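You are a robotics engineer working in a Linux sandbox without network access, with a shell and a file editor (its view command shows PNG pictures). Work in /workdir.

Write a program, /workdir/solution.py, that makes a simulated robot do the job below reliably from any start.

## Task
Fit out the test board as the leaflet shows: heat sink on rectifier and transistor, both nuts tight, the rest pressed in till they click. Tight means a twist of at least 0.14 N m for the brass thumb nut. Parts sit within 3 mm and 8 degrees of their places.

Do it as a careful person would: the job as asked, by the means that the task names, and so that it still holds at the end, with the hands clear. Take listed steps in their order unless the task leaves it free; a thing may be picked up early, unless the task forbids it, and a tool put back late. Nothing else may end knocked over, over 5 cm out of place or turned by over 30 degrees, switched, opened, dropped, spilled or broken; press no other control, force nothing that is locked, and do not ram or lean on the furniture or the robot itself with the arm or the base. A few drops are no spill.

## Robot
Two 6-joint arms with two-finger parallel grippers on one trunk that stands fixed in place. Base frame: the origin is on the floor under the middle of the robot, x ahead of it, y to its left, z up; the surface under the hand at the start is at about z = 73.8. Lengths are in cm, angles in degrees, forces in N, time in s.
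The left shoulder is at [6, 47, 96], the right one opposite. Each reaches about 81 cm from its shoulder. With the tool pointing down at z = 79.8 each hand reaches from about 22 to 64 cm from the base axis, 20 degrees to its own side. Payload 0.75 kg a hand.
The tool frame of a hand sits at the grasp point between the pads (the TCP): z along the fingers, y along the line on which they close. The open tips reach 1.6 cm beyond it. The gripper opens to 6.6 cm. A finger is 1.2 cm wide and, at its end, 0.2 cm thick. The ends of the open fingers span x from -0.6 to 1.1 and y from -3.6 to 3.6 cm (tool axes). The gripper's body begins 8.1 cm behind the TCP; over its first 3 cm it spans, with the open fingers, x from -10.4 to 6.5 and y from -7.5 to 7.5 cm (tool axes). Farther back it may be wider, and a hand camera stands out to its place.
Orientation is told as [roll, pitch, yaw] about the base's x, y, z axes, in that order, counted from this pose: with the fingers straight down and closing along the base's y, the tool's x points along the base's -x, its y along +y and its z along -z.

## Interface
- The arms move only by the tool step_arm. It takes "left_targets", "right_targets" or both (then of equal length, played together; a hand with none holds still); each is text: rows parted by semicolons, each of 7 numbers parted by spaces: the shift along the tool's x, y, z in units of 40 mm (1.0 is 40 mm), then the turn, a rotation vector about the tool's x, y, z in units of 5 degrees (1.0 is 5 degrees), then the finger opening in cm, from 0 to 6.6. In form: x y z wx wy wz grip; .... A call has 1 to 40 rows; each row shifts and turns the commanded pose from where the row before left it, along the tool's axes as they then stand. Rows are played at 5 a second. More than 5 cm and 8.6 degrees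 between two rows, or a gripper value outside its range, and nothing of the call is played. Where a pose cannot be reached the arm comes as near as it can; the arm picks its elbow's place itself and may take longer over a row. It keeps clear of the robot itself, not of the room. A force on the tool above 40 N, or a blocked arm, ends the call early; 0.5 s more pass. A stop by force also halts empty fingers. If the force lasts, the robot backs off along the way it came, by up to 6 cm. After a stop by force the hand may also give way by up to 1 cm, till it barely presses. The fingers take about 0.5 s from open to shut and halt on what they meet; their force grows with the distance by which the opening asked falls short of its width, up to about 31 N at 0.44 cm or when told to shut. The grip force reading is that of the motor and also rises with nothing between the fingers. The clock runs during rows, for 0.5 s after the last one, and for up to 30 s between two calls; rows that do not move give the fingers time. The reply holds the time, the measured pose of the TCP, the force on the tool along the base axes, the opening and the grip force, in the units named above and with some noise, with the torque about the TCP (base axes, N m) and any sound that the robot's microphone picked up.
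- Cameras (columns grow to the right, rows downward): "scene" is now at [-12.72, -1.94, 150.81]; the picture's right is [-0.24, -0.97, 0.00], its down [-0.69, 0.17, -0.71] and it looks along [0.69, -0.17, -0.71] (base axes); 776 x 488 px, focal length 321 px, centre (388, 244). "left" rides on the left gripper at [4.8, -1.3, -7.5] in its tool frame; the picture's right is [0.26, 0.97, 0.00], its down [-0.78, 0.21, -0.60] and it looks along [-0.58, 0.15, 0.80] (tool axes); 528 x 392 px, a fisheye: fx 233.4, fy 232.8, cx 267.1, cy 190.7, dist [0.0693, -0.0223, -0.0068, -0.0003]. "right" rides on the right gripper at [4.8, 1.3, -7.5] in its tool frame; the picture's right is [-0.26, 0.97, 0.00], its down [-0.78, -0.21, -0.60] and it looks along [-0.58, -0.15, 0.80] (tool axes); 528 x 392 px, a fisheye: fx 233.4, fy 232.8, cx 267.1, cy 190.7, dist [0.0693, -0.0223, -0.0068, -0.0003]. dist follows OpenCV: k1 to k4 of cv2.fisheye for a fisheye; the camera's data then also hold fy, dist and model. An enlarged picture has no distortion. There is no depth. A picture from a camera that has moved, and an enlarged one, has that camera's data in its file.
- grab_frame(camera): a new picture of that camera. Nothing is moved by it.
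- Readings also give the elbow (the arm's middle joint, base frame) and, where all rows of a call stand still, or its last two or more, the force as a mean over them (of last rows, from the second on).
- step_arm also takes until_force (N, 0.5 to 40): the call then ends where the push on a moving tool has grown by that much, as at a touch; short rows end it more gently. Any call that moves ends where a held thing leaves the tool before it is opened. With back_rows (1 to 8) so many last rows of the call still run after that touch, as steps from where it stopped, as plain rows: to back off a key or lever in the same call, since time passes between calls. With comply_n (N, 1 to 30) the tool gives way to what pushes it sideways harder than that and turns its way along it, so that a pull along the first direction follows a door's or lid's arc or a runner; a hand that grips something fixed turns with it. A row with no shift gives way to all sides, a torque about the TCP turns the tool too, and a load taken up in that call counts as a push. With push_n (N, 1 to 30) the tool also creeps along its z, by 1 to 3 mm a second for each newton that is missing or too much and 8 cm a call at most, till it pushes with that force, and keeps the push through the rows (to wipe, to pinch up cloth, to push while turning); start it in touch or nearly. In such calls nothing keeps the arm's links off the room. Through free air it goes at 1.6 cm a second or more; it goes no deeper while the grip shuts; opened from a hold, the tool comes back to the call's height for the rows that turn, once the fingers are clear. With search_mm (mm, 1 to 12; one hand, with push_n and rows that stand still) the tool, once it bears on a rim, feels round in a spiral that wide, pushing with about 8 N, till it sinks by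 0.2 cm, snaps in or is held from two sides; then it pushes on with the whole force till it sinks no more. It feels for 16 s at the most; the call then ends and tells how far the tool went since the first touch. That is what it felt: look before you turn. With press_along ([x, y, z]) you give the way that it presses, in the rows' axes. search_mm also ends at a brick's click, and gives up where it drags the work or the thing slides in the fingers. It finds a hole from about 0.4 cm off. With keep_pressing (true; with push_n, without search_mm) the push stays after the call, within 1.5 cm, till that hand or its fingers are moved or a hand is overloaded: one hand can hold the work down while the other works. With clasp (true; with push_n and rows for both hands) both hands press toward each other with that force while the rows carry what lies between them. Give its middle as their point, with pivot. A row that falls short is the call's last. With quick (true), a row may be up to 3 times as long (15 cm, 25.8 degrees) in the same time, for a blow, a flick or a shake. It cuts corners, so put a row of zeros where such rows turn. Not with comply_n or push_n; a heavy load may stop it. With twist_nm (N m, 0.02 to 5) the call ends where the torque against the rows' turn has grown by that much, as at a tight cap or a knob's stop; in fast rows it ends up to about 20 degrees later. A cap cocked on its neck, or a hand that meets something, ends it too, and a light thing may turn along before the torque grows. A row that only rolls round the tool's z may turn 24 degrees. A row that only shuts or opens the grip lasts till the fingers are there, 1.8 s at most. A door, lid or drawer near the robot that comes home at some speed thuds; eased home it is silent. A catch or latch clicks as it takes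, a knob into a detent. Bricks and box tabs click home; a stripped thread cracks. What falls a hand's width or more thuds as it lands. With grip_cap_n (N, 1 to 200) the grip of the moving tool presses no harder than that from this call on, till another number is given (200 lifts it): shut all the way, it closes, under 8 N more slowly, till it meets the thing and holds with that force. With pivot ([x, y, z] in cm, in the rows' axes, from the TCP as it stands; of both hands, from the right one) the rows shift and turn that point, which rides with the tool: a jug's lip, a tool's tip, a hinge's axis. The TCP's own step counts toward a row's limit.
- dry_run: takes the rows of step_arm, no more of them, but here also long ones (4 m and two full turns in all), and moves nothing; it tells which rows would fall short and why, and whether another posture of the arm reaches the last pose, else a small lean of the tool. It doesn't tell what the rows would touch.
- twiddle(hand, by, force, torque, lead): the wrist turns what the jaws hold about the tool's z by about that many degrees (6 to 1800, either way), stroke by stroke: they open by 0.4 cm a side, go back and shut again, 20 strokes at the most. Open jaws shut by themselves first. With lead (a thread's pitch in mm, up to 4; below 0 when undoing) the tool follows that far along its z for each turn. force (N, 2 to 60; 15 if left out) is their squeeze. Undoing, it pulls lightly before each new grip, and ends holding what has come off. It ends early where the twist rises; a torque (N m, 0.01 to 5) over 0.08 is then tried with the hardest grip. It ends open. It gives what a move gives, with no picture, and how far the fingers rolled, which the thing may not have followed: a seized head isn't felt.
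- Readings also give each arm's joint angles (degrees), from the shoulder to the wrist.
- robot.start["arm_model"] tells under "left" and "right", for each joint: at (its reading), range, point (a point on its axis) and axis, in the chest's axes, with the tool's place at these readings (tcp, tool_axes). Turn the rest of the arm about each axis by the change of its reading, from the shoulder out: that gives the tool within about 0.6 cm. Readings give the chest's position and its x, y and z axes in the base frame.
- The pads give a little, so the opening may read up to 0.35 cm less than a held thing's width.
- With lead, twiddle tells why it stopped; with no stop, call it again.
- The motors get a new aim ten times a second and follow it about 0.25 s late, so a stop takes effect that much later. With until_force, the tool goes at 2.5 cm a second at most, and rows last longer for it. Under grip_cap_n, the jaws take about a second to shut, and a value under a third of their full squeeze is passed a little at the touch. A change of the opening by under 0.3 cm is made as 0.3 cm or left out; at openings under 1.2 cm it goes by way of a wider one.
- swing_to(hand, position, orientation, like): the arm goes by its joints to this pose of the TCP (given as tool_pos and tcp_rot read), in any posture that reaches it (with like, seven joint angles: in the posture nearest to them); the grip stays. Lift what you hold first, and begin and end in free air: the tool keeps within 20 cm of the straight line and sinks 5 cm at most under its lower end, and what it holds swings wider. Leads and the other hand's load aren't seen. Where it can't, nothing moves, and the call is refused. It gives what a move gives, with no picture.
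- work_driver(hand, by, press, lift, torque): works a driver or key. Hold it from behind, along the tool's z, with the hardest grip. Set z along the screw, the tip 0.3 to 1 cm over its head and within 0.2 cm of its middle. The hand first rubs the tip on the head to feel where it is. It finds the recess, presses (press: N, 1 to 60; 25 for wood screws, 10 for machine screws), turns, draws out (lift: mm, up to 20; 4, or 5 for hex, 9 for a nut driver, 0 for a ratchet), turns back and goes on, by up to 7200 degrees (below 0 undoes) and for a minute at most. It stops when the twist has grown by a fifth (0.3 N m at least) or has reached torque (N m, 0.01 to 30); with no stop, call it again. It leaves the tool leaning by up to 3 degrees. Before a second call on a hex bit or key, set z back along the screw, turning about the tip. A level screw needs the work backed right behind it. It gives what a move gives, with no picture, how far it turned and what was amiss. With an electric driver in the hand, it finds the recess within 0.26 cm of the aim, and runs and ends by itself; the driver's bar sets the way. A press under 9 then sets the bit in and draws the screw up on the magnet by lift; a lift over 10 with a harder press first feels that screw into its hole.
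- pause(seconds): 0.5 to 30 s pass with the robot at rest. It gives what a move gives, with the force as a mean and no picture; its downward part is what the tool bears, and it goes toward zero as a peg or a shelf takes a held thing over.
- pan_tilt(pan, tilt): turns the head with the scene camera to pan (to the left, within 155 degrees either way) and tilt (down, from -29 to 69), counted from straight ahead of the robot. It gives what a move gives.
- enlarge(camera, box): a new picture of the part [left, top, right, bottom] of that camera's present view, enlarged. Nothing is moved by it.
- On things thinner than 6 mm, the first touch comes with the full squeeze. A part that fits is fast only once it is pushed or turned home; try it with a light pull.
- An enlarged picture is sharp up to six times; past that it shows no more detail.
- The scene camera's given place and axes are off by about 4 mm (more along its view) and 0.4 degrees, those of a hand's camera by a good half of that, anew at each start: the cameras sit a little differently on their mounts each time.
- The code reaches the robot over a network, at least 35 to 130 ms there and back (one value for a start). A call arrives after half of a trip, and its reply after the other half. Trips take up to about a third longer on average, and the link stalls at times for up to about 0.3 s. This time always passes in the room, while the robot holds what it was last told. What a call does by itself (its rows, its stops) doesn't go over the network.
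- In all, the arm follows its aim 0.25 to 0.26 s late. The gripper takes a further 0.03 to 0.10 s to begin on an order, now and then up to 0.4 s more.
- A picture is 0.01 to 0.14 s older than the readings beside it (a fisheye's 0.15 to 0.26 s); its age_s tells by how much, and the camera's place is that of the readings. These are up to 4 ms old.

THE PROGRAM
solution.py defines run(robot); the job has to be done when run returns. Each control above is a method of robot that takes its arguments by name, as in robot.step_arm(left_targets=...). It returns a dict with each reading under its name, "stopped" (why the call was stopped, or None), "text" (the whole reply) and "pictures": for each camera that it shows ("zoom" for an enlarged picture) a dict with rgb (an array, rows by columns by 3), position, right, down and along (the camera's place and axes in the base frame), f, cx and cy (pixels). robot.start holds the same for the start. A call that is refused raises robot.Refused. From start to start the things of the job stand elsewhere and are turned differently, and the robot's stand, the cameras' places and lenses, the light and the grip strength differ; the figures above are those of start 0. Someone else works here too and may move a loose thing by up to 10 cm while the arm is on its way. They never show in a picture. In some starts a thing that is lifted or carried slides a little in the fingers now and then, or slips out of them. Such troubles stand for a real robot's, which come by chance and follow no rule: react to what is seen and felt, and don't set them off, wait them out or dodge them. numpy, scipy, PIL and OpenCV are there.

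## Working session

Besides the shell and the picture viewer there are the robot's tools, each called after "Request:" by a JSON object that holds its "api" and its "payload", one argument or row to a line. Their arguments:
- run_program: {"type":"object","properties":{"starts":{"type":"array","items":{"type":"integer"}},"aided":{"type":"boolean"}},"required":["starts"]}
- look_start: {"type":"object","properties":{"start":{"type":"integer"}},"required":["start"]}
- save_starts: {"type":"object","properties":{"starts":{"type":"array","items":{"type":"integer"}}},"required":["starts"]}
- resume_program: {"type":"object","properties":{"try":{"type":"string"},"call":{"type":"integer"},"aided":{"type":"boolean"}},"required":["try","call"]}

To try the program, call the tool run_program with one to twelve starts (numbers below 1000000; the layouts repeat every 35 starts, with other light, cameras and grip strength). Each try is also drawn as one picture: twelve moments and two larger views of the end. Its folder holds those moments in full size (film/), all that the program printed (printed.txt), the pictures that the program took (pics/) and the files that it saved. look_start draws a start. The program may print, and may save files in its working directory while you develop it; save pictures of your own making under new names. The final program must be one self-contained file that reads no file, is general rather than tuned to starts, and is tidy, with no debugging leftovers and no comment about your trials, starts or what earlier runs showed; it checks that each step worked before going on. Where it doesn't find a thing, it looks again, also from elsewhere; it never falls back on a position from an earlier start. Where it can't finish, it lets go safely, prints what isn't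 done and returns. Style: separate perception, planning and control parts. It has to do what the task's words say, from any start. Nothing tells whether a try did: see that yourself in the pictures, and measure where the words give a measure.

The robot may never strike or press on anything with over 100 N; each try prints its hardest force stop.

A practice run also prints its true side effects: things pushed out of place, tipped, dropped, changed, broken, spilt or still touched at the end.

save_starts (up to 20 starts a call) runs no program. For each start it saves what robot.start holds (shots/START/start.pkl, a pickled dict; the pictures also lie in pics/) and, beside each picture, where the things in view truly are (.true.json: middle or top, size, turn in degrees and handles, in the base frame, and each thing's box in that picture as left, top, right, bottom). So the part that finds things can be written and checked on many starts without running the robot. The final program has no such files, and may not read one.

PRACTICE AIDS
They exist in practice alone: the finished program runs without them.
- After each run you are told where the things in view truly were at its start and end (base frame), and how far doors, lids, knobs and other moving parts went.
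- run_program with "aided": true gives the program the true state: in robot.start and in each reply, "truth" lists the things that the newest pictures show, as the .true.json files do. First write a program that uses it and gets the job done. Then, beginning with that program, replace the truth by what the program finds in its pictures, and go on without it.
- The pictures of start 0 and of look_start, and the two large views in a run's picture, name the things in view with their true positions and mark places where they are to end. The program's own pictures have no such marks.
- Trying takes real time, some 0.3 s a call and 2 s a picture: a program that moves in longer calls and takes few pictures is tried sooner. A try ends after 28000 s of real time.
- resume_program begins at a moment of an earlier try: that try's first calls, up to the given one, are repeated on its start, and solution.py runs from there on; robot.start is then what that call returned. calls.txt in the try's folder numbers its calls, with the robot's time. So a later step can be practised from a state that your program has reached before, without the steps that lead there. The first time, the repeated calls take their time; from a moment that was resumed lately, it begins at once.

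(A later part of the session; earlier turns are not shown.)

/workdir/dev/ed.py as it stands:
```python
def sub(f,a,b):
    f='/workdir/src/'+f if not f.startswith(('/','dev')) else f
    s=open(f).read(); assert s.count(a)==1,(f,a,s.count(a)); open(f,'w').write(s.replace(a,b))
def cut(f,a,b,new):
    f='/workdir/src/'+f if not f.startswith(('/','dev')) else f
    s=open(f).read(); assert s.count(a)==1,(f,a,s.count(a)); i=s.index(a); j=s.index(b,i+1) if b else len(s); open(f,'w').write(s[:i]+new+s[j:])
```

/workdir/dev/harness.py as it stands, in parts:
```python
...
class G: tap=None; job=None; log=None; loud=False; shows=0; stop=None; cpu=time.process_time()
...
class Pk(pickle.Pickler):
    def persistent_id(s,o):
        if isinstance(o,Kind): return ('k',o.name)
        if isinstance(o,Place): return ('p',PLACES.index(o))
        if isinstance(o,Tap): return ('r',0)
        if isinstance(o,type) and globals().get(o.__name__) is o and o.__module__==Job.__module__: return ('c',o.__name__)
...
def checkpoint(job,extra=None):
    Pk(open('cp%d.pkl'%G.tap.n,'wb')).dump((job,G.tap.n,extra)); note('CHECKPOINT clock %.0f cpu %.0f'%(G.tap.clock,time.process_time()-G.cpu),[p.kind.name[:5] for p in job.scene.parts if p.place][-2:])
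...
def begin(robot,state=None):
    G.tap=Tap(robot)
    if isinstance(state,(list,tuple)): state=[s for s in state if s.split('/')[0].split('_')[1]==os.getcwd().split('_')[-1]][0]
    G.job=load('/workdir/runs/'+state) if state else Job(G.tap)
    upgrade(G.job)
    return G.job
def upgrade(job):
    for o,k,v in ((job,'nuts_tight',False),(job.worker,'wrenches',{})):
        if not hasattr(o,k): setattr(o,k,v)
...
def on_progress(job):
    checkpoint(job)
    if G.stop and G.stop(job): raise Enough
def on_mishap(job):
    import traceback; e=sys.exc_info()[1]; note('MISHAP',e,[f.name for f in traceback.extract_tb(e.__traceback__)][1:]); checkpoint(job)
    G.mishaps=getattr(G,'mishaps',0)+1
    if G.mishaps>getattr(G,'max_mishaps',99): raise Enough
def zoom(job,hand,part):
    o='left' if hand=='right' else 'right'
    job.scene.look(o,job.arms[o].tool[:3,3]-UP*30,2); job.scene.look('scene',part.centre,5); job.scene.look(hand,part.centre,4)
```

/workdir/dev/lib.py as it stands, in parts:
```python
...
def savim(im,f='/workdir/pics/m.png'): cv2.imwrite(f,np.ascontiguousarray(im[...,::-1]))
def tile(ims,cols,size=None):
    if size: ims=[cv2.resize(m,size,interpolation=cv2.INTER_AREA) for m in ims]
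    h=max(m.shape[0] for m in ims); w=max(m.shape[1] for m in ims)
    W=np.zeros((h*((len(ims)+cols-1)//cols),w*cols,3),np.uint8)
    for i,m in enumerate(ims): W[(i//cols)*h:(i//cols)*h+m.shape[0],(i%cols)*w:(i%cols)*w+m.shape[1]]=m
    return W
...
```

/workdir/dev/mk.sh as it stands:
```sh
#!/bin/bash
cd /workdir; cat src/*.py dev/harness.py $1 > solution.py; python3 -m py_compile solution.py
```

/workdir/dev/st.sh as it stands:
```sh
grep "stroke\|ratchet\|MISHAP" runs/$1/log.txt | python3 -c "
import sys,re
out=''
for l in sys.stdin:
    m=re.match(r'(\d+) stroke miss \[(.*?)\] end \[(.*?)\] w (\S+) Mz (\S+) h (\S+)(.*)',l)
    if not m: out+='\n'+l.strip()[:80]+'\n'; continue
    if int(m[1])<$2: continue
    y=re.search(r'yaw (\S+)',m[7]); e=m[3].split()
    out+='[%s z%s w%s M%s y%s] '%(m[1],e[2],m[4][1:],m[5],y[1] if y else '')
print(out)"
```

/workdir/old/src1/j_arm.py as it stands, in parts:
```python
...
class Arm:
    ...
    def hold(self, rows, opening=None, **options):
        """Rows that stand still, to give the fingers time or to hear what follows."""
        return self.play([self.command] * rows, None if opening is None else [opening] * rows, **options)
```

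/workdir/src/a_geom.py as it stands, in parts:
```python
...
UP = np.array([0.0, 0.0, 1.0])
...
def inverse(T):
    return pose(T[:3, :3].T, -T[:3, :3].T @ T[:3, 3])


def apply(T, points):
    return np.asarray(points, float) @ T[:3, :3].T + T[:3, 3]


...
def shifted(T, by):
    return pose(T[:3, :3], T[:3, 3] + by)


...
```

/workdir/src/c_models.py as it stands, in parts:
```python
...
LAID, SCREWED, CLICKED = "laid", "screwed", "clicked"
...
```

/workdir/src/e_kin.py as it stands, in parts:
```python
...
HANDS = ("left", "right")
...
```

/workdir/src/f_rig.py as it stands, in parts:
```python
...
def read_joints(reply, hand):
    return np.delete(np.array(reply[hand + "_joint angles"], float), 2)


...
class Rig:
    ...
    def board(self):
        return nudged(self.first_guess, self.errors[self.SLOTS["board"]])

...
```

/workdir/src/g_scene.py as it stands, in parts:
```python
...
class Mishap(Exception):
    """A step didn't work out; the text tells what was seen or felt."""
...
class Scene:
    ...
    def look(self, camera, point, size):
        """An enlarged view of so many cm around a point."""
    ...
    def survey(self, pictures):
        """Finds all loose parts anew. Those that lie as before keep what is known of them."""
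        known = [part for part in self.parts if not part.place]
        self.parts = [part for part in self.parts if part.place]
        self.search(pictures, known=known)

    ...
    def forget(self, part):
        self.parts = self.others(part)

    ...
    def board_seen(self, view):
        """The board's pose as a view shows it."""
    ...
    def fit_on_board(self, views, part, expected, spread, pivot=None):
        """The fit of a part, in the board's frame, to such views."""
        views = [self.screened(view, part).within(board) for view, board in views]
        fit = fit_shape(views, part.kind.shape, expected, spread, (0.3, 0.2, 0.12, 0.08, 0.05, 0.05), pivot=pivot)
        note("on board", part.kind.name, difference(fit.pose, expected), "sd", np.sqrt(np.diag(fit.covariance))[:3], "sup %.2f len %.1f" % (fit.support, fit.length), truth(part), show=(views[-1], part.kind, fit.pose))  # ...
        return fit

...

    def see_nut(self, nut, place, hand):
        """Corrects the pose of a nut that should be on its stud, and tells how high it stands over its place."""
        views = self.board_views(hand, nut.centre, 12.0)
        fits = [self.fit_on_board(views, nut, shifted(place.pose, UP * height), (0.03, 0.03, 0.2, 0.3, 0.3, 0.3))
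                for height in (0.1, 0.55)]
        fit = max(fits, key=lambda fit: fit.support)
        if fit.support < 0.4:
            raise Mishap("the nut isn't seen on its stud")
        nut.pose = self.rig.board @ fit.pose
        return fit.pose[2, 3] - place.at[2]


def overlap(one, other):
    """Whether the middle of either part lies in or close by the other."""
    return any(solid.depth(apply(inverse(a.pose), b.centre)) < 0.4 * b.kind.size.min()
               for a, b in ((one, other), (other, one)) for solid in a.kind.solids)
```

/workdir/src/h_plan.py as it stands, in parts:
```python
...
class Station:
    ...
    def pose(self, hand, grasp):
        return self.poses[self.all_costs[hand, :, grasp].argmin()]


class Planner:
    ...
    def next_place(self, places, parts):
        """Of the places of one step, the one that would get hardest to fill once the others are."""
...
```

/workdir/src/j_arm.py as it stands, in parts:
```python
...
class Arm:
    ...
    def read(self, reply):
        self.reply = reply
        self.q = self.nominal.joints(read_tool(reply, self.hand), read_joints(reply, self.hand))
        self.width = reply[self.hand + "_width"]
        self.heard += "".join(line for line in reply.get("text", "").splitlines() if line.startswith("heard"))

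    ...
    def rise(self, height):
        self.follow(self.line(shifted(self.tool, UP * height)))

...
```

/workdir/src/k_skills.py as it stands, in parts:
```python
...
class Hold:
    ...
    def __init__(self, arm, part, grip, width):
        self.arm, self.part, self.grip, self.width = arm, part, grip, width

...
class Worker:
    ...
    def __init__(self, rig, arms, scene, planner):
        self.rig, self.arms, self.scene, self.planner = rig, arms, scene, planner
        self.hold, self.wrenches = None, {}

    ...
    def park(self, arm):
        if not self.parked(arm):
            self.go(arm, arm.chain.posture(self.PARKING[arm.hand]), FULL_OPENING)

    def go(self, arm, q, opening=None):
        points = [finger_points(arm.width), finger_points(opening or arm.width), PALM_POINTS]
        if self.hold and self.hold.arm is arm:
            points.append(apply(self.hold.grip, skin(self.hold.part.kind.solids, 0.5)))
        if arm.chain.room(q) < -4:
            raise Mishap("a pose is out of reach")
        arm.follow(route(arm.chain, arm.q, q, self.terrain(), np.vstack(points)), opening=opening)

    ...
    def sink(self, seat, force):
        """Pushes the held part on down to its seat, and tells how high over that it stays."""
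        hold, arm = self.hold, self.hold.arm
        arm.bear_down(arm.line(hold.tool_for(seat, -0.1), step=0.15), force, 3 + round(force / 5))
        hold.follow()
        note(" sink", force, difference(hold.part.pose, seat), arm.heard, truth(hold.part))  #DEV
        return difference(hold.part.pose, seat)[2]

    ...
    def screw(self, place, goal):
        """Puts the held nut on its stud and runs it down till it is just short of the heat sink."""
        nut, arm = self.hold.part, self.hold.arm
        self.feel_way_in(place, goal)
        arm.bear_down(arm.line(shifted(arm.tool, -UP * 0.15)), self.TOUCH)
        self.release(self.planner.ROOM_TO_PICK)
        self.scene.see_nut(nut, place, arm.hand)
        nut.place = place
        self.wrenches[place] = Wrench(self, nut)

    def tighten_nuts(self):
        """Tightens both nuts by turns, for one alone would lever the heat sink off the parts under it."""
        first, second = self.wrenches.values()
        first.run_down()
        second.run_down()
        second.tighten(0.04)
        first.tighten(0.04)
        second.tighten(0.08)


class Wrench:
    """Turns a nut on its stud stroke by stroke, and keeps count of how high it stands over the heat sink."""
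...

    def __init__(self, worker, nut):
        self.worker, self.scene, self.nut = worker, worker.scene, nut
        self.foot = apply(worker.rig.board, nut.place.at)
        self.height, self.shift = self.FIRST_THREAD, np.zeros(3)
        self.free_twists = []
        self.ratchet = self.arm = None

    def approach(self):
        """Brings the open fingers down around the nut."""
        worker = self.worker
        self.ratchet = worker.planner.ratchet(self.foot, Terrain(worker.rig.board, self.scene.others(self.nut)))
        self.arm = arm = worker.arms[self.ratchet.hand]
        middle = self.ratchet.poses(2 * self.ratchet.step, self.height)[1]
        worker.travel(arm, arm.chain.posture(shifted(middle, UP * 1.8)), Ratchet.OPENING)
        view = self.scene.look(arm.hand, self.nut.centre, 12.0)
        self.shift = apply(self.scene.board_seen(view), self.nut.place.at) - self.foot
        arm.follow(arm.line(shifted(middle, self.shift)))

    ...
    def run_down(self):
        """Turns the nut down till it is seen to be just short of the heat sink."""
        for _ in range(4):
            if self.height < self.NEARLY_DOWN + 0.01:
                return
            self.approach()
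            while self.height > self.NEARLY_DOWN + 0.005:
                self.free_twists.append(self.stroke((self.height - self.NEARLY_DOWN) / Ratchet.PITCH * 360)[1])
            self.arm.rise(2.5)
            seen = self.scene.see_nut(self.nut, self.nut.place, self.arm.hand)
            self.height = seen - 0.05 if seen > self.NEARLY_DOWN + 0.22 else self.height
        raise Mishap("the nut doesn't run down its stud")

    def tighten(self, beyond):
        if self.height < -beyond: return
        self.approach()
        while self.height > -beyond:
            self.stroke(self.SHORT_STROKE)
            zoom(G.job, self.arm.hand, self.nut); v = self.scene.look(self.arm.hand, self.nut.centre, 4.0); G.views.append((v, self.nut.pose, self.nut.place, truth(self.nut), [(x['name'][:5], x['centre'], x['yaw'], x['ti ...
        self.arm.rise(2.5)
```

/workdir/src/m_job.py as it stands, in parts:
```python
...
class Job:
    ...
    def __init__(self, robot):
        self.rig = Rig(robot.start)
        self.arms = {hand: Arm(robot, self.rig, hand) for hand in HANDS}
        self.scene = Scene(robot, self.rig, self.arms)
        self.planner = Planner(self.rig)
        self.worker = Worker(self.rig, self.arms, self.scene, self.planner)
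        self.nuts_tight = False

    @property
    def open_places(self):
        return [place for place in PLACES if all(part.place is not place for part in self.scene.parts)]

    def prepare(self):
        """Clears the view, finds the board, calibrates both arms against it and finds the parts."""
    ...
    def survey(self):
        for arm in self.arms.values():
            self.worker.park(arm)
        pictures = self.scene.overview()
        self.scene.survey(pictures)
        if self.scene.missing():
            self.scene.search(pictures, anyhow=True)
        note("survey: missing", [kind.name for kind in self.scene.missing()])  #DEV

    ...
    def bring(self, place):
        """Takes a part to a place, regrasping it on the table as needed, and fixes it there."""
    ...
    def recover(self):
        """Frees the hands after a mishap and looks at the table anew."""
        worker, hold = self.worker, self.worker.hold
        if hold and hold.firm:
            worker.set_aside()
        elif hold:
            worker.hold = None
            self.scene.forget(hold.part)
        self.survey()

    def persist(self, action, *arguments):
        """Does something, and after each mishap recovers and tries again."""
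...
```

Request:
{"api": "resume_program", "payload": {
  "try": "033_start14",
  "call": 149,
  "aided": true
}}

```text
start 14: the program ran to its end; ended at 481 s after 48 calls; force stops 0; side effects: none; picture: runs/037_start14/film.png
truly, at the start (base frame, cm): bridge rectifier middle [28.7, -30.6, 74.4], turned 1.0 degrees; power transistor middle [39.7, 23.4, 74.4], turned -58.0 degrees; long heat sink middle [29.3, -8.2, 75.0], turned -107.0 degrees; choke coil middle [41.0, -36.5, 74.7], turned -5.0 degrees; black box capacitor middle [36.7, -14.9, 74.6], turned 19.0 degrees; black box capacitor middle [24.0, 24.5, 74.6], turned -116.0 degrees; grey box capacitor middle [34.9, -29.0, 74.9], turned 171.0 degrees; small transformer middle [30.4, -21.1, 75.1], turned 116.0 degrees; yellow box capacitor middle [36.0, 17.7, 74.4], turned 108.0 degrees; plug-in relay middle [28.2, -45.4, 74.5], turned 35.0 degrees; blue can capacitor middle [31.1, 26.3, 74.6], turned 51.0 degrees; blue can capacitor middle [43.7, -19.3, 74.6], turned -171.0 degrees; purple can capacitor middle [32.0, 13.7, 74.4], turned 118.0 degrees; fuse carrier middle [46.6, -41.6, 74.1], turned -107.0 degrees; control card middle [35.7, -46.5, 73.9], turned -59.0 degrees; round buzzer middle [35.2, -24.6, 74.5], turned 2.0 degrees
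truly, at the end (base frame, cm): bridge rectifier middle [49.3, 5.6, 76.2], turned 0.0 degrees; long heat sink middle [49.4, 3.2, 78.0], turned -90.0 degrees; choke coil middle [41.0, -36.5, 74.7], turned -5.0 degrees; black box capacitor middle [36.7, -14.9, 74.6], turned 19.0 degrees; black box capacitor middle [24.0, 24.5, 74.6], turned -116.0 degrees; grey box capacitor middle [34.9, -29.0, 74.9], turned 171.0 degrees; small transformer middle [30.4, -21.1, 75.1], turned 116.0 degrees; yellow box capacitor middle [36.0, 17.7, 74.4], turned 108.0 degrees; plug-in relay middle [28.2, -45.4, 74.5], turned 35.0 degrees; blue can capacitor middle [31.1, 26.3, 74.6], turned 51.0 degrees; blue can capacitor middle [43.7, -19.3, 74.6], turned -171.0 degrees; purple can capacitor middle [32.0, 13.7, 74.4], turned 118.0 degrees; fuse carrier middle [46.6, -41.6, 74.1], turned -107.0 degrees; control card middle [35.7, -46.5, 73.9], turned -59.0 degrees; round buzzer middle [35.2, -24.6, 74.5], turned 2.0 degrees; brass thumb nut middle [49.3, -2.4, 78.3], turned 32.0 degrees
Trying again: the fingers don't find the nut on its stud
Trying again: the fingers don't find the nut on its stud
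Trying again: the fingers don't find the nut on its stud
end
```

```bash
cd /workdir; grep -v "seen\|  board " runs/037_start14/log.txt | cut -c1-150 | head -14;  bash dev/st.sh 036_start2 200; python3 -c "
exec(open('dev/lib.py').read())
ims=[cv2.imread(sorted(glob.glob('runs/%s/pics/*.png'%r))[k])[...,::-1] for r in ('037_start14','036_start2') for k in (-9,-4,-1)]
savim(tile(ims,3,(500,380)))"
```

```text
149 ratchet left 340.0 lean 0
160 stroke miss [-1.26 -0.09 -0.20] end [-1.20  0.12 -0.60  0.15] w 0.0 Mz 0.06 h 0.530  0.54] yaw 32 tilt 0
161 MISHAP the fingers don't find the nut on its stud ['tighten_nuts', 'run_down', 'stroke']
161 CHECKPOINT clock 383 cpu 1 ['nut', 'heat ']
169 survey: missing []
169 ratchet left 340.0 lean 0
178 stroke miss [-1.27  0.01 -0.36] end [-1.08  0.05 -0.41  0.27] w 0.0 Mz 0.06 h 0.530  0.54] yaw 32 tilt 0
179 MISHAP the fingers don't find the nut on its stud ['tighten_nuts', 'run_down', 'stroke']
179 CHECKPOINT clock 431 cpu 6 ['nut', 'heat ']
187 survey: missing []
187 ratchet left 340.0 lean 0
196 stroke miss [-1.07  0.00 -0.16] end [-0.87  0.13 -0.61 -0.03] w 0.0 Mz 0.06 h 0.530  0.54] yaw 32 tilt 0
197 MISHAP the fingers don't find the nut on its stud ['tighten_nuts', 'run_down', 'stroke']
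197 CHECKPOINT clock 481 cpu 11 ['nut', 'heat ']

166 ratchet left 68.0 lean 45
[201 z0.08 w.96 M0.1 y] [205 z0.10 w.98 M0.11 y] [209 z0.19 w.93 M0.15 y] [213 z0.17 w.96 M0.1 y] [217 z0.15 w.98 M0.11 y] [221 z0.16 w.96 M0.06 y] [225 z0.24 w.93 M0.1 y] [229 z0.22 w.93 M0.1 y] [233 z0.20 w.98 M0.1 y] [237 z0.13 w.93 M0.08 y] [241 z0.26 w.93 M0.06 y] [245 z0.15 w.96 M0.09 y] [249 z0.00 w.98 M0.06 y] [253 z0.15 w.93 M0.08 y] [257 z0.12 w.96 M0.03 y] [261 z0.16 w.96 M0.09 y] [265 z0.10 w.93 M0.02 y] [269 z0.13 w.93 M0.11 y] [273 z0.24 w.98 M0.12 y] [277 z0.04 w.93 M0.1 y] [281 z0.18 w.93 M0.11 y] [285 z0.12 w.98 M0.12 y] [289 z0.07 w.98 M0.09 y] 
293 ratchet left 68.0 lean 45
[299 z0.14 w.91 M0.09 y] [303 z0.26 w.91 M0.04 y] [307 z0.06 w.96 M0.09 y] [311 z0.07 w.91 M0.12 y] [315 z0.12 w.91 M0.06 y] [319 z0.31 w.91 M0.07 y] [323 z0.21 w.91 M0.13 y] [327 z0.12 w.91 M0.08 y] [331 z0.21 w.91 M0.13 y] [336 z0.23 w.91 M0.12 y] [340 z0.05 w.91 M0.14 y] 
344 MISHAP the left arm stopped: stopped in row 10 (left hand): the held thing l

351 ratchet left 68.0 lean 45
[359 z0.81 w.0 M0.08 y] 
360 MISHAP the fingers don't find the nut on its stud ['tighten_nuts', 'run_down

367 ratchet left 68.0 lean 45
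[375 z0.78 w.0 M0.07 y] 
376 MISHAP the fingers don't find the nut on its stud ['tighten_nuts', 'run_down
```

View /workdir/pics/m.png

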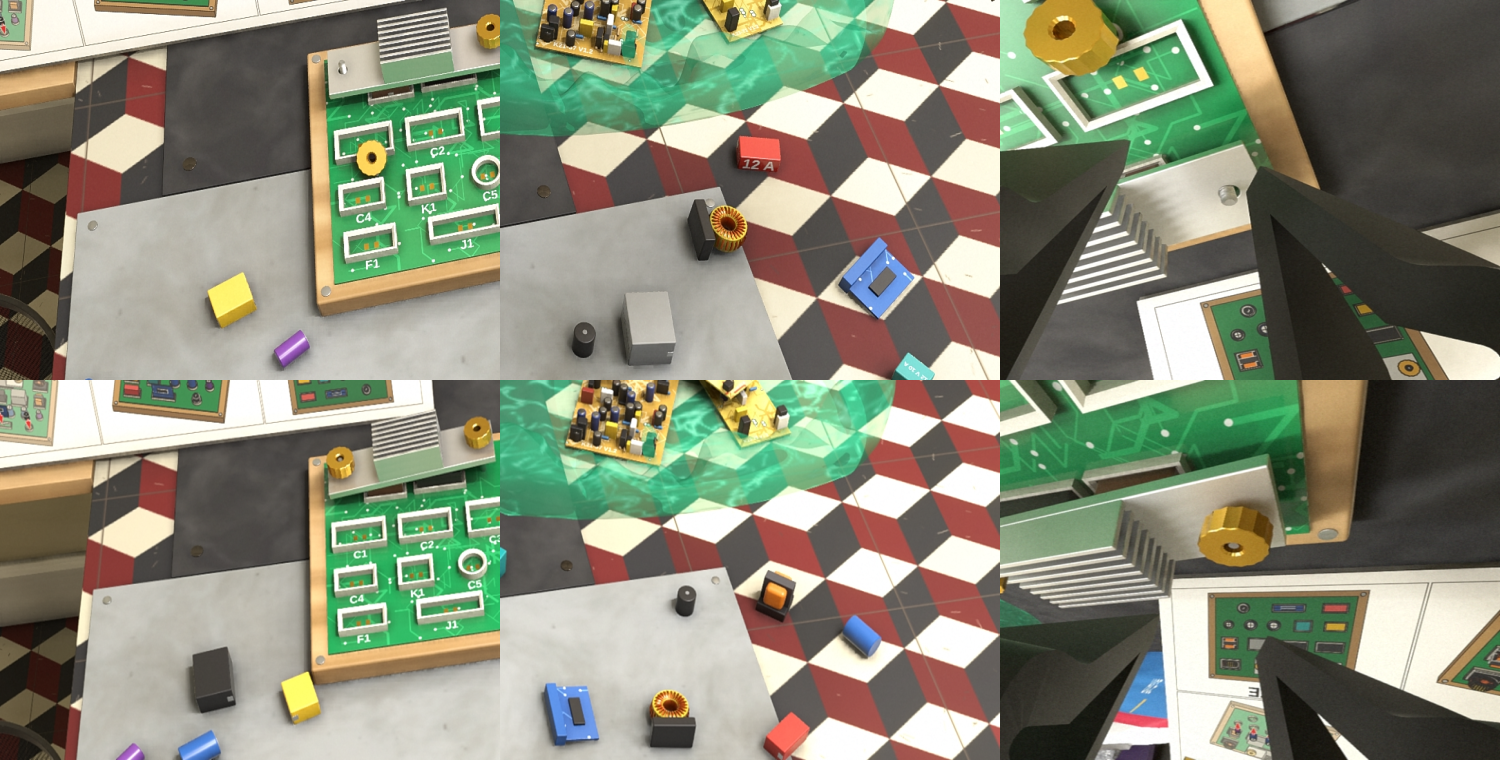

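```bash
cd /workdir; grep "on board\|  board" runs/036_start2/log.txt | cut -c1-170; ls runs/036_start2/ov runs/036_start2/pics | head -30 | tr '\n' ' '; python3 -c "
exec(open('dev/lib.py').read())
fs=sorted(glob.glob('runs/036_start2/pics/*.png'))
ims=[cv2.imread(f)[...,::-1] for f in fs[1:3]+sorted(glob.glob('runs/036_start2/ov/*.jpg'))[:1]]
savim(tile(ims,3,(600,440)))"
```

```text
169   board left [-0.04  0.05 -0.08 -0.14 -0.13 -0.02] sup 0.78 len 18
293   board left [ 0.04  0.16 -0.12  0.34 -0.07  0.17] sup 0.60 len 34
293   board scene [-0.03  0.02  0.02 -0.10 -0.06 -0.09] sup 0.77 len 117
293 on board nut [-0.01  0.01  0.04 -0.03 -0.04  0.00] sd [0.02 0.02 0.03] sup 0.64 len 15.0
293 on board nut [ 0.01  0.01 -0.14  0.01 -0.02  0.00] sd [0.02 0.02 0.03] sup 0.69 len 13.5
295   board left [-0.01  0.05 -0.04 -0.14 -0.13 -0.08] sup 0.77 len 19
353   board left [-0.14  0.16  0.12  0.04 -0.12  0.06] sup 0.85 len 8
369   board left [-0.15  0.19  0.09  0.04 -0.11  0.09] sup 0.89 len 10
runs/036_start2/ov: 0293_1.jpg 0293_2.jpg  runs/036_start2/pics: 203_zoom.json 203_zoom.png 206_zoom.json 206_zoom.png 339_zoom.json 339_zoom.png 340_zoom.json 340_zoom.png 342_zoom.json 342_zoom.png 397_zoom.json 397_zoom.png 398_zoom.json 398_zoom.png 399_zoom.json 399_zoom.png 400_zoom.json 400_zoom.png 401_zoom.json 401_zoom.png 402_zoom.json 402_zoom.png 404_zoom.json 404_zoom.png 413_zoom.json 
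```

View /workdir/pics/m.png

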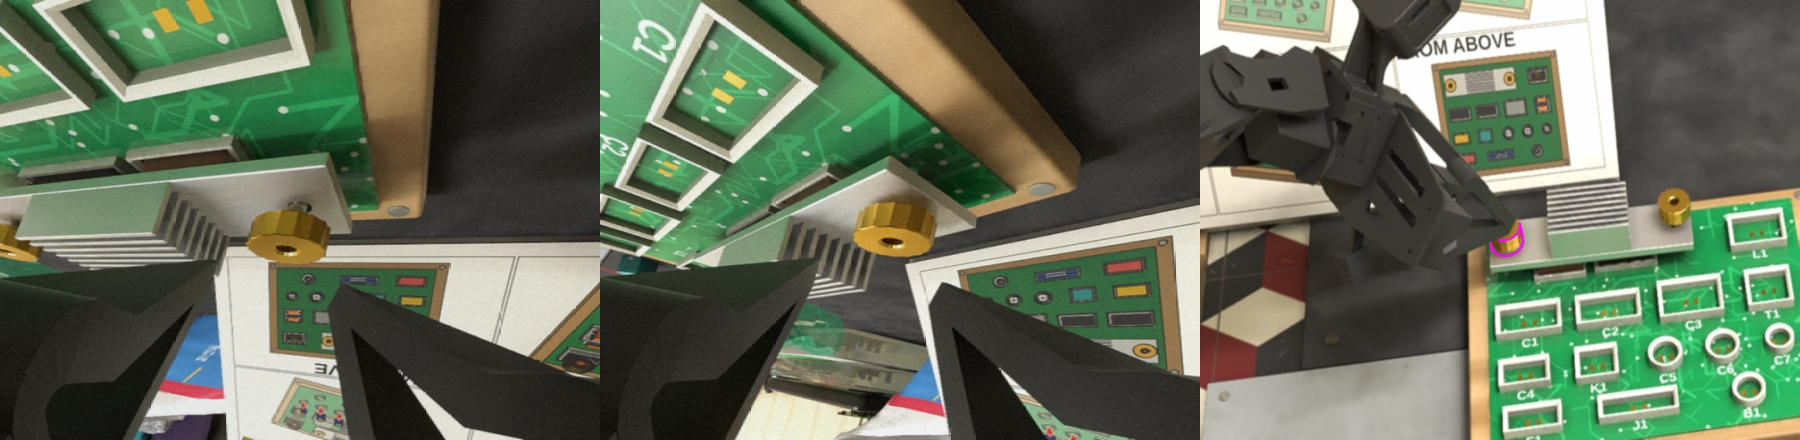

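```bash
cd /workdir; python3 - <<'E'
exec(open('/workdir/dev/ed.py').read())
cut('g_scene.py','    def see_nut','\n\ndef overlap','''    def board_overview(self):
        """A view of the whole board from the head, with the board's pose as it shows it."""
        view = self.look("scene", self.rig.board[:3, 3] + UP, 21.0)
        return [(view, self.board_seen(view))]

    def see_nut(self, nut, place, views):
        """Corrects the pose of a nut that should be on its stud, and tells how high it stands; None if it isn't there."""
        fits = [self.fit_on_board(views, nut, shifted(place.pose, UP * height), (0.03, 0.03, 0.2, 0.3, 0.3, 0.3))
                for height in (0.1, 0.55, 1.0)]
        fit = max(fits, key=lambda fit: fit.support)
        nut.pose = self.rig.board @ fit.pose
        return fit.pose[2, 3] - place.at[2] if fit.support > 0.5 else None

    def review(self):
        """Forgets those parts that were put in their places and are now seen not to be there."""
        views = self.board_overview()
        for part in [part for part in self.parts if part.place]:
            if part.place.fixing == SCREWED:
                there = self.see_nut(part, part.place, views) is not None
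            else:
                fit = self.fit_on_board(views, part, inverse(self.rig.board) @ part.pose, (0.1, 0.1, 0.1, 2, 2, 2))
                there = fit.support > 0.35 or fit.length < 4
            if not there:
                print(f"The {part.kind.name} is no longer in its place.")
                self.forget(part)
''')
sub('k_skills.py','''        self.scene.see_nut(nut, place, arm.hand)
        nut.place = place
        self.wrenches[place] = Wrench(self, nut)
''','''        self.wrenches[place] = Wrench(self, nut, place)
''')
sub('k_skills.py','on its stud and runs it down till it is just short of the heat sink."""','on its stud."""')
cut('k_skills.py','    def __init__(self, worker, nut):','    def approach','''    def __init__(self, worker, nut, place):
        self.worker, self.scene, self.nut, self.place = worker, worker.scene, nut, place
        self.foot = apply(worker.rig.board, place.at)
        self.height, self.shift = self.FIRST_THREAD, np.zeros(3)
        self.free_twists = []
        self.ratchet = self.arm = None
        self.seen_height()

    def seen_height(self):
        self.worker.clear_view()
        height = self.scene.see_nut(self.nut, self.place, self.scene.board_overview())
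        if height is None:
            raise Mishap("the nut isn't seen on its stud")
        return height

''')
sub('k_skills.py','self.scene.board_seen(view), self.nut.place.at)','self.scene.board_seen(view), self.place.at)')
sub('k_skills.py','''            self.arm.rise(2.5)
            seen = self.scene.see_nut(self.nut, self.nut.place, self.arm.hand)
            self.height = seen - 0.05 if seen > self.NEARLY_DOWN + 0.22 else self.height
''','''            self.arm.rise(2.5)
            seen = self.seen_height()
            self.height = seen - 0.08 if seen > self.NEARLY_DOWN + 0.2 else self.height
''')
sub('k_skills.py','''    def go(self''','''    def clear_view(self):
        for arm in self.arms.values():
            self.park(arm)

    def go(self''')
sub('k_skills.py','zoom(G.job, self.arm.hand, self.nut); v =','v =')
sub('k_skills.py','''        second.tighten(0.08)
''','''        second.tighten(0.08)
        self.nuts_tight = True
''')
sub('k_skills.py','self.hold, self.wrenches = None, {}','self.hold, self.wrenches, self.nuts_tight = None, {}, False')
sub('k_skills.py','''        self.wrenches[place] = Wrench(self, nut, place)
''','''        self.wrenches[place], self.nuts_tight = Wrench(self, nut, place), False
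''')
sub('m_job.py','        self.nuts_tight = False\n','')
sub('m_job.py','''        for arm in self.arms.values():
            self.worker.park(arm)
        pictures''','''        self.worker.clear_view()
        pictures''')
sub('m_job.py','''            self.scene.forget(hold.part)
        self.survey()''','''            self.scene.forget(hold.part)
        worker.clear_view()
        self.scene.review()
        self.survey()''')
cut('m_job.py','    def persist','\n\ndef run','''    def advance(self):
        """Does the next thing that the leaflet asks for."""
        step = [place for place in self.open_places if place.step == self.open_places[0].step]
        if not step or step[0].fixing == CLICKED and not self.worker.nuts_tight:
            self.worker.tighten_nuts()
        else:
            self.bring(self.planner.next_place(step, [part for part in self.scene.parts if part.place]))

    def build(self):
        in_a_row = in_all = 0
        while self.open_places or not self.worker.nuts_tight:
            try:
                if in_a_row:
                    self.recover()
                self.advance()
                in_a_row = 0
                on_progress(self)  #DEV
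            except Mishap as mishap:
                in_a_row, in_all = in_a_row + 1, in_all + 1
                if in_a_row > self.TRIES or in_all > 6 * self.TRIES:
                    raise
                print("Trying again:", mishap)
                on_mishap(self)  #DEV
''')
sub('dev/harness.py',"(job,'nuts_tight',False)","(job.worker,'nuts_tight',False)")
sub('dev/harness.py',"    upgrade(G.job)\n","""    upgrade(G.job)
    if state and 'left_tool_pos' in robot.start and max(np.abs(G.job.arms[h].q-read_joints(robot.start,h)).max() for h in HANDS)>1: print('REPLAY DIFFERS'); raise Enough
""")
E
cat > dev/x1.py <<'E'
def run(robot):
    G.views=[]; G.max_mishaps=5
    try:
        job=begin(robot); job.prepare(); checkpoint(job); job.build()
    except (Enough,Mishap) as e: print('end',e)
    checkpoint(job,G.views)
E
dev/mk.sh dev/x1.py
```

```text
(no output)
```

Request:
{"api": "run_program", "payload": {
  "starts": [0,2,14],
  "aided": true
}}

```text
start 0: the program ran to its end; ended at 2334 s after 1079 calls; force stops 0; side effects: none; picture: runs/038_start0/film.png
truly, at the start (base frame, cm): bridge rectifier middle [44.8, -14.9, 74.4], turned 29.0 degrees; power transistor middle [54.3, 32.8, 74.4], turned -159.0 degrees; long heat sink middle [40.2, 7.7, 75.0], turned -81.0 degrees; choke coil middle [53.7, -29.8, 74.7], turned -70.0 degrees; black box capacitor middle [35.3, -25.6, 74.6], turned -30.0 degrees; black box capacitor middle [39.4, 25.9, 74.6], turned 79.0 degrees; grey box capacitor middle [34.1, -6.9, 74.9], turned -103.0 degrees; small transformer middle [50.1, -11.3, 75.1], turned 130.0 degrees; yellow box capacitor middle [38.9, 20.2, 74.4], turned -89.0 degrees; plug-in relay middle [36.8, -13.6, 74.8],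 turned -180.0 degrees; blue can capacitor middle [44.4, 21.4, 74.6], turned 177.0 degrees; blue can capacitor middle [43.4, -27.0, 74.6], turned 176.0 degrees; purple can capacitor middle [48.6, 22.2, 74.4], turned 43.0 degrees; fuse carrier middle [37.7, -33.3, 74.3], turned 17.0 degrees; control card middle [46.1, -34.1, 74.0], turned 10.0 degrees; round buzzer middle [44.9, -23.2, 74.5], turned -141.0 degrees
truly, at the end (base frame, cm): bridge rectifier middle [59.3, 10.6, 76.2], turned 90.0 degrees; power transistor middle [59.3, 6.2, 76.1], turned -90.0 degrees; long heat sink middle [59.4, 8.1, 78.0], turned -90.0 degrees; choke coil middle [53.7, -29.8, 74.7], turned -70.0 degrees; black box capacitor middle [35.3, -25.6, 74.6], turned -30.0 degrees; black box capacitor middle [39.4, 25.9, 74.6], turned 79.0 degrees; grey box capacitor middle [34.1, -6.9, 74.9], turned -103.0 degrees; small transformer middle [50.1, -11.3, 75.1], turned 130.0 degrees; yellow box capacitor middle [38.9, 20.2, 74.4], turned -89.0 degrees; plug-in relay middle [36.8, -13.6, 74.8], turned -180.0 degrees; blue can capacitor middle [44.4, 21.4, 74.6], turned 177.0 degrees; blue can capacitor middle [43.4, -27.0, 74.6], turned 176.0 degrees; purple can capacitor middle [48.6, 22.2, 74.4], turned 43.0 degrees; fuse carrier middle [37.7, -33.3, 74.3], turned 17.0 degrees; control card middle [46.1, -34.1, 74.0], turned 10.0 degrees; round buzzer middle [44.9, -23.2, 74.5], turned -141.0 degrees
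Trying again: the heat sink doesn't lie flat
Trying again: the heat sink doesn't lie flat
Trying again: the right arm stopped: stopped in row 6 (right hand): the held thing left the tool; the commanded pose is now the measured one
Trying again: the fingers don't find the nut on its stud
Trying again: the fingers don't find the nut on its stud
Trying again: the fingers don't find the nut on its stud
end

start 2: the program ran to its end; ended at 506 s after 212 calls; force stops 0; side effects: none; picture: runs/038_start2/film.png
truly, at the start (base frame, cm): bridge rectifier middle [53.3, -15.2, 74.4], turned -22.0 degrees; power transistor middle [56.1, 18.7, 74.4], turned 55.0 degrees; long heat sink middle [43.4, 1.7, 75.0], turned -92.0 degrees; choke coil middle [46.9, -29.6, 74.7], turned 81.0 degrees; black box capacitor middle [45.0, -9.3, 74.6], turned -147.0 degrees; black box capacitor middle [50.1, 19.1, 74.6], turned -174.0 degrees; grey box capacitor middle [39.4, -20.2, 74.9], turned 69.0 degrees; small transformer middle [55.8, -40.9, 74.8], turned 51.0 degrees; yellow box capacitor middle [47.7, 12.7, 74.4], turned 16.0 degrees; plug-in relay middle [62.1, -18.6, 74.8], turned -44.0 degrees; blue can capacitor middle [44.8, 19.9, 74.6], turned 113.0 degrees; blue can capacitor middle [51.5, -46.6, 74.3], turned -150.0 degrees; purple can capacitor middle [44.9, 25.1, 74.4], turned 133.0 degrees; fuse carrier middle [44.0, -37.8, 74.4], turned 123.0 degrees; control card middle [48.6, -22.4, 74.2], turned -1.0 degrees; brass thumb nut middle [40.2, 21.2, 74.4], turned -153.0 degrees
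truly, at the end (base frame, cm): power transistor middle [64.3, 1.2, 76.2], turned 90.0 degrees; long heat sink middle [64.3, 3.1, 78.0], turned -90.0 degrees; choke coil middle [46.9, -29.6, 74.7], turned 81.0 degrees; black box capacitor middle [45.0, -9.3, 74.6], turned -147.0 degrees; black box capacitor middle [50.1, 19.1, 74.6], turned -174.0 degrees; grey box capacitor middle [39.4, -20.2, 74.9], turned 69.0 degrees; small transformer middle [55.8, -40.9, 74.8], turned 51.0 degrees; yellow box capacitor middle [47.7, 12.7, 74.4], turned 16.0 degrees; plug-in relay middle [62.1, -18.6, 74.8], turned -44.0 degrees; blue can capacitor middle [44.8, 19.9, 74.6], turned 113.0 degrees; blue can capacitor middle [51.5, -46.6, 74.3], turned -150.0 degrees; purple can capacitor middle [44.9, 25.1, 74.4], turned 133.0 degrees; fuse carrier middle [44.0, -37.8, 74.4], turned 123.0 degrees; control card middle [48.6, -22.4, 74.2], turned -1.0 degrees; round buzzer middle [56.5, -33.5, 74.5], turned 24.0 degrees; brass thumb nut middle [64.3, 8.8, 78.3], turned 175.0 degrees
Trying again: the nut isn't seen on its stud
Trying again: the nut isn't where it was seen
Trying again: no way is found to take the nut to its place
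Trying again: the nut isn't where it was seen
Trying again: no way is found to take the nut to its place
Trying again: no way is found to take the nut to its place
end

start 14: the program ran to its end; ended at 1288 s after 545 calls; force stops 0; side effects: none; picture: runs/038_start14/film.png
truly, at the start (base frame, cm): bridge rectifier middle [28.7, -30.6, 74.4], turned 1.0 degrees; power transistor middle [39.7, 23.4, 74.4], turned -58.0 degrees; long heat sink middle [29.3, -8.2, 75.0], turned -107.0 degrees; choke coil middle [41.0, -36.5, 74.7], turned -5.0 degrees; black box capacitor middle [36.7, -14.9, 74.6], turned 19.0 degrees; black box capacitor middle [24.0, 24.5, 74.6], turned -116.0 degrees; grey box capacitor middle [34.9, -29.0, 74.9], turned 171.0 degrees; small transformer middle [30.4, -21.1, 75.1], turned 116.0 degrees; yellow box capacitor middle [36.0, 17.7, 74.4], turned 108.0 degrees; plug-in relay middle [28.2, -45.4, 74.5], turned 35.0 degrees; blue can capacitor middle [31.1, 26.3, 74.6], turned 51.0 degrees; blue can capacitor middle [43.7, -19.3, 74.6], turned -171.0 degrees; purple can capacitor middle [32.0, 13.7, 74.4], turned 118.0 degrees; fuse carrier middle [46.6, -41.6, 74.1], turned -107.0 degrees; control card middle [35.7, -46.5, 73.9], turned -59.0 degrees; round buzzer middle [35.2, -24.6, 74.5], turned 2.0 degrees
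truly, at the end (base frame, cm): bridge rectifier middle [49.3, 5.6, 76.2], turned 180.0 degrees; power transistor middle [49.3, 1.2, 76.1], turned 90.0 degrees; long heat sink middle [49.4, 3.3, 78.0], turned -90.0 degrees; choke coil middle [49.3, -7.8, 77.5], turned 89.0 degrees; black box capacitor middle [44.5, 2.6, 76.9], turned 89.0 degrees; black box capacitor middle [24.0, 24.5, 74.6], turned -116.0 degrees; grey box capacitor middle [44.5, -2.8, 77.1], turned 89.0 degrees; small transformer middle [44.5, -8.0, 76.9], turned 90.0 degrees; yellow box capacitor middle [36.0, 17.7, 74.4], turned 108.0 degrees; plug-in relay middle [28.2, -45.4, 74.5], turned 35.0 degrees; blue can capacitor middle [31.1, 26.3, 74.6], turned 51.0 degrees; blue can capacitor middle [43.7, -19.3, 74.6], turned -171.0 degrees; purple can capacitor middle [32.0, 13.7, 74.4], turned 118.0 degrees; fuse carrier middle [46.6, -41.6, 74.1], turned -107.0 degrees; control card middle [35.7, -46.5, 73.9], turned -59.0 degrees; round buzzer middle [35.2, -24.6, 74.5], turned 2.0 degrees
Trying again: no way is found to take the black capacitor to its place
Trying again: no way is found to take the black capacitor to its place
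Trying again: no way is found to take the black capacitor to its place
Trying again: no way is found to take the black capacitor to its place
Trying again: no way is found to take the black capacitor to its place
Trying again: no way is found to take the black capacitor to its place
end
```

```bash
cd /workdir; cat > dev/lg.sh <<'E'
# run from to
awk -v a=$2 -v b=${3:-99999} '$1>=a && $1<=b' runs/$1/log.txt | grep -v "seen \|  board \|stroke\|CHECKP" | sed 's/  */ /g; s/\[ /[/g; s/0\.\([0-9][0-9]\)/.\1/g; s/ tilt 0//; s/ sd \[[^]]*\]//' | cut -c1-${4:-140}
E
bash dev/lg.sh 038_start14 420 | head -75; bash dev/st.sh 038_start14 290 | tail -12
```

```text
423 examine choke merit .60 sup .95 sure 9.0 [-.15 .14 -.02] 
423 plan choke right final cost 2.5 w 3.0 lean 47 50 room 26 24
426 examine choke merit .68 sup .95 sure 9.0 [.05 -.08 -.00] 
427 arrive [-.00 -.07 -.12] [.20 -.19 -.13]
428 width 2.85 3.0
431 in hand [-.00 .04 .03 -.04 .48 .16] sup .86 len 17.0
433 in hand [.02 .00 -.05 -.06 -1.65 -.41] sup .82 len 17.1
434 on board choke [.01 -.02 .05 -.39 -.22 -.10] sup .83 len 17.2 true [-.20 -.30 1.14] yaw 89 tilt 3
435 peck [.00 -.45] -> [-.02 -.29] z -.11 [.80 -.15 -.49] true [-.20 -.30 .64] yaw 88 tilt 5
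436 peck [.00 .04] -> [-.03 .11] z -.22 [.81 -.05 -.49] true [-.20 .00 .54] yaw 88 tilt 5
437 peck [.04 .00] -> [-.02 .06] z -.36 [.79 .19 -.39] true [-.10 .00 .44] yaw 88 tilt 4
438 sink 22.0 [-.21 .15 -.03 5.39 3.72 -4.45] true [-.10 .00 .04] yaw 89 tilt 5
439 <step_arm> heard: snap
443 on board choke [-.02 .09 -.01 1.69 -.26 .06] sup .87 len 15.4 true [.00 .00 .04] yaw 89
445 examine transformer merit .57 sup .95 sure 9.0 [-.17 .21 -.09] 
445 plan transformer right final cost 1.5 w 2.4 lean 1 0 room 31 19
447 examine transformer merit .72 sup .96 sure 9.0 [.14 -.08 -.00] 
450 arrive [-.11 -.04 -.13] [.28 -.26 -.06]
451 width 2.28 2.4
453 in hand [-.01 -.04 .06 -.03 .31 .42] sup .95 len 19.2
455 in hand [.04 .04 -.00 -.12 .84 .09] sup .96 len 19.2
456 on board transformer [-.01 -.03 .12 .44 -.25 -.03] sup .82 len 35.8 true [-.30 .00 1.34] yaw 90 tilt 1
457 peck [-.00 .45] -> [-.03 .56] z -.11 [.20 -.43 .28] true [-.10 .60 .54] yaw 91 tilt 1
458 peck [.04 .00] -> [.03 -.04] z -.60 [.18 -.20 .08] true [.00 .00 .14] yaw 90 tilt 1
459 <step_arm> heard: snap
459 sink 22.0 [.06 .01 -.05 .06 -.23 -.10] heard: snap true [.00 .00 .04] yaw 90
464 on board transformer [.03 .04 -.11 -.15 -.60 -.12] sup .94 len 38.1 true [.00 .00 .04] yaw 90
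466 examine grey capacitor merit .72 sup .89 sure 1.0 [-.17 .10 .04] 
466 plan grey capacitor right final cost 2.3 w 3.6 lean 46 45 room 18 21
468 examine grey capacitor merit .57 sup .82 sure 1.0 [.04 .12 .01] 
469 arrive [-.04 -.10 -.01] [.00 -.07 .05]
470 width 3.5 3.6
473 in hand [.02 -.02 -.07 -.01 .59 .22] sup .99 len 13.4
475 in hand [.01 .00 -.02 -.03 -.06 .01] sup .98 len 13.3
476 on board grey capacitor [.00 -.00 .00 .02 -.08 -.04] sup .98 len 13.4 true [.00 -.30 1.14] yaw 90
477 peck [-.00 -.45] -> [.16 -.26] z .05 [.93 -.12 -.31] true [.20 -.30 .64] yaw 90 tilt 1
478 peck [.00 .00] -> [-.11 -.02] z -.43 [.63 .29 -.29] true [.00 .00 .14] yaw 90 tilt 1
479 <step_arm> heard: snap
479 sink 22.0 [-.17 .09 -.15 4.71 4.34 -4.05] heard: snap true [.00 .00 .04] yaw 89 tilt 1
484 on board grey capacitor [-.00 -.01 -.01 .02 .09 -1.22] sup .96 len 10.7 true [.00 .00 .04] yaw 89
486 examine black capacitor merit .89 sup .99 sure 1.0 [-.07 .12 .03] [np.float64(.27)]
486 plan black capacitor right final cost 2.3 w 3.6 lean 50 40 room 28 13
488 examine black capacitor merit .83 sup .96 sure 1.0 [.01 -.09 .06] 
491 arrive [-.23 -.09 -.11] [-.08 .07 .05]
492 width 3.5 3.6
494 in hand [-.00 -.02 -.03 -.09 .27 .27] sup .98 len 12.1
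496 in hand [.01 .02 -.03 -.06 .07 -.00] sup .97 len 12.1
497 on board black capacitor [.01 -.00 .01 .05 -.15 -.05] sup .97 len 12.1 true [-.20 -.20 1.14] yaw 90 tilt 1
498 peck [.00 -.45] -> [.07 -.32] z -.03 [.54 -.20 -.07] true [.10 -.30 .64] yaw 90
499 peck [.00 .00] -> [-.02 .15] z -.10 [.78 -.02 -.45] true [.00 .10 .54] yaw 90
500 peck [.00 -.04] -> [-.05 -.02] z -.51 [.73 .30 -.31] true [.00 .00 .14] yaw 90 tilt 1
501 <step_arm> heard: snap
501 sink 22.0 [-.46 .16 -.43 5.02 6.15 -4.41] heard: snap true [.00 .00 .04] yaw 89
502 <step_arm> heard: pop
503 <step_arm> heard: snap
506 on board black capacitor [.00 .03 -.05 .09 .33 -.78] sup .96 len 6.2 true [.00 .00 .04] yaw 89
509 examine black capacitor merit .69 sup .97 sure 1.0 [.06 -.04 .03] [np.float64(.28)]
509 MISHAP no way is found to take the black capacitor to its place ['advance', 'bring', 'first_transfer']
511 on board black capacitor [-.05 -.00 -.01 .20 .35 .42] sup .98 len 11.0 true [.00 .00 .04] yaw 89
511 on board grey capacitor [-.01 .04 .05 1.25 .22 -.32] sup .98 len 13.7 true [.00 .00 .04] yaw 89
511 on board transistor [.00 .00 .00 .00 .00 .00] sup .00 len 0.0 true [.00 .00 -.06] yaw 90
511 on board rectifier [.00 .00 .00 .00 .00 .00] sup .00 len 0.0 true [.00 -.00 .04] yaw 180
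511 on board nut [-.00 -.00 -.06 -.01 -.01 -.00] sup .75 len 10.0
511 on board nut [-.00 -.01 -.22 .01 -.00 -.00] sup .54 len 10.0
511 on board nut [.01 .00 .11 -.00 .02 -.00] sup .48 len 10.0
511 on board nut [-.00 -.00 -.01 .00 -.03 -.00] sup .73 len 10.0
511 on board nut [-.00 -.01 -.18 .01 -.00 -.00] sup .55 len 10.0
511 on board nut [.00 .00 .14 .00 .01 -.00] sup .43 len 10.0
511 on board transformer [-.01 -.01 -.02 -.77 -.40 -.34] sup .92 len 19.5 true [.00 .00 .04] yaw 90
511 on board heat sink [.01 .24 -.13 .12 1.20 1.08] sup .90 len 138.4 true [.10 .10 -.01] yaw -90
511 on board choke [.02 .03 .02 .26 -.09 -.27] sup .93 len 17.9 true [.00 .00 .04] yaw 89
517 survey: missing []
517 MISHAP no way is found to take the black capacitor to its place ['advance', 'bring', 'first_transfer']
518 on board black capacitor [-.06 -.01 -.01 .17 .37 .42] sup .97 len 11.0 true [.00 .00 .04] yaw 89
518 on board grey capacitor [-.01 .04 .05 1.26 .21 -.34] sup .98 len 13.7 true [.00 .00 .04] yaw 89
509 MISHAP no way is found to take the black capacitor to its place ['advance', 

517 MISHAP no way is found to take the black capacitor to its place ['advance', 

524 MISHAP no way is found to take the black capacitor to its place ['advance', 

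531 MISHAP no way is found to take the black capacitor to its place ['advance', 

538 MISHAP no way is found to take the black capacitor to its place ['advance', 

545 MISHAP no way is found to take the black capacitor to its place ['advance', 
```

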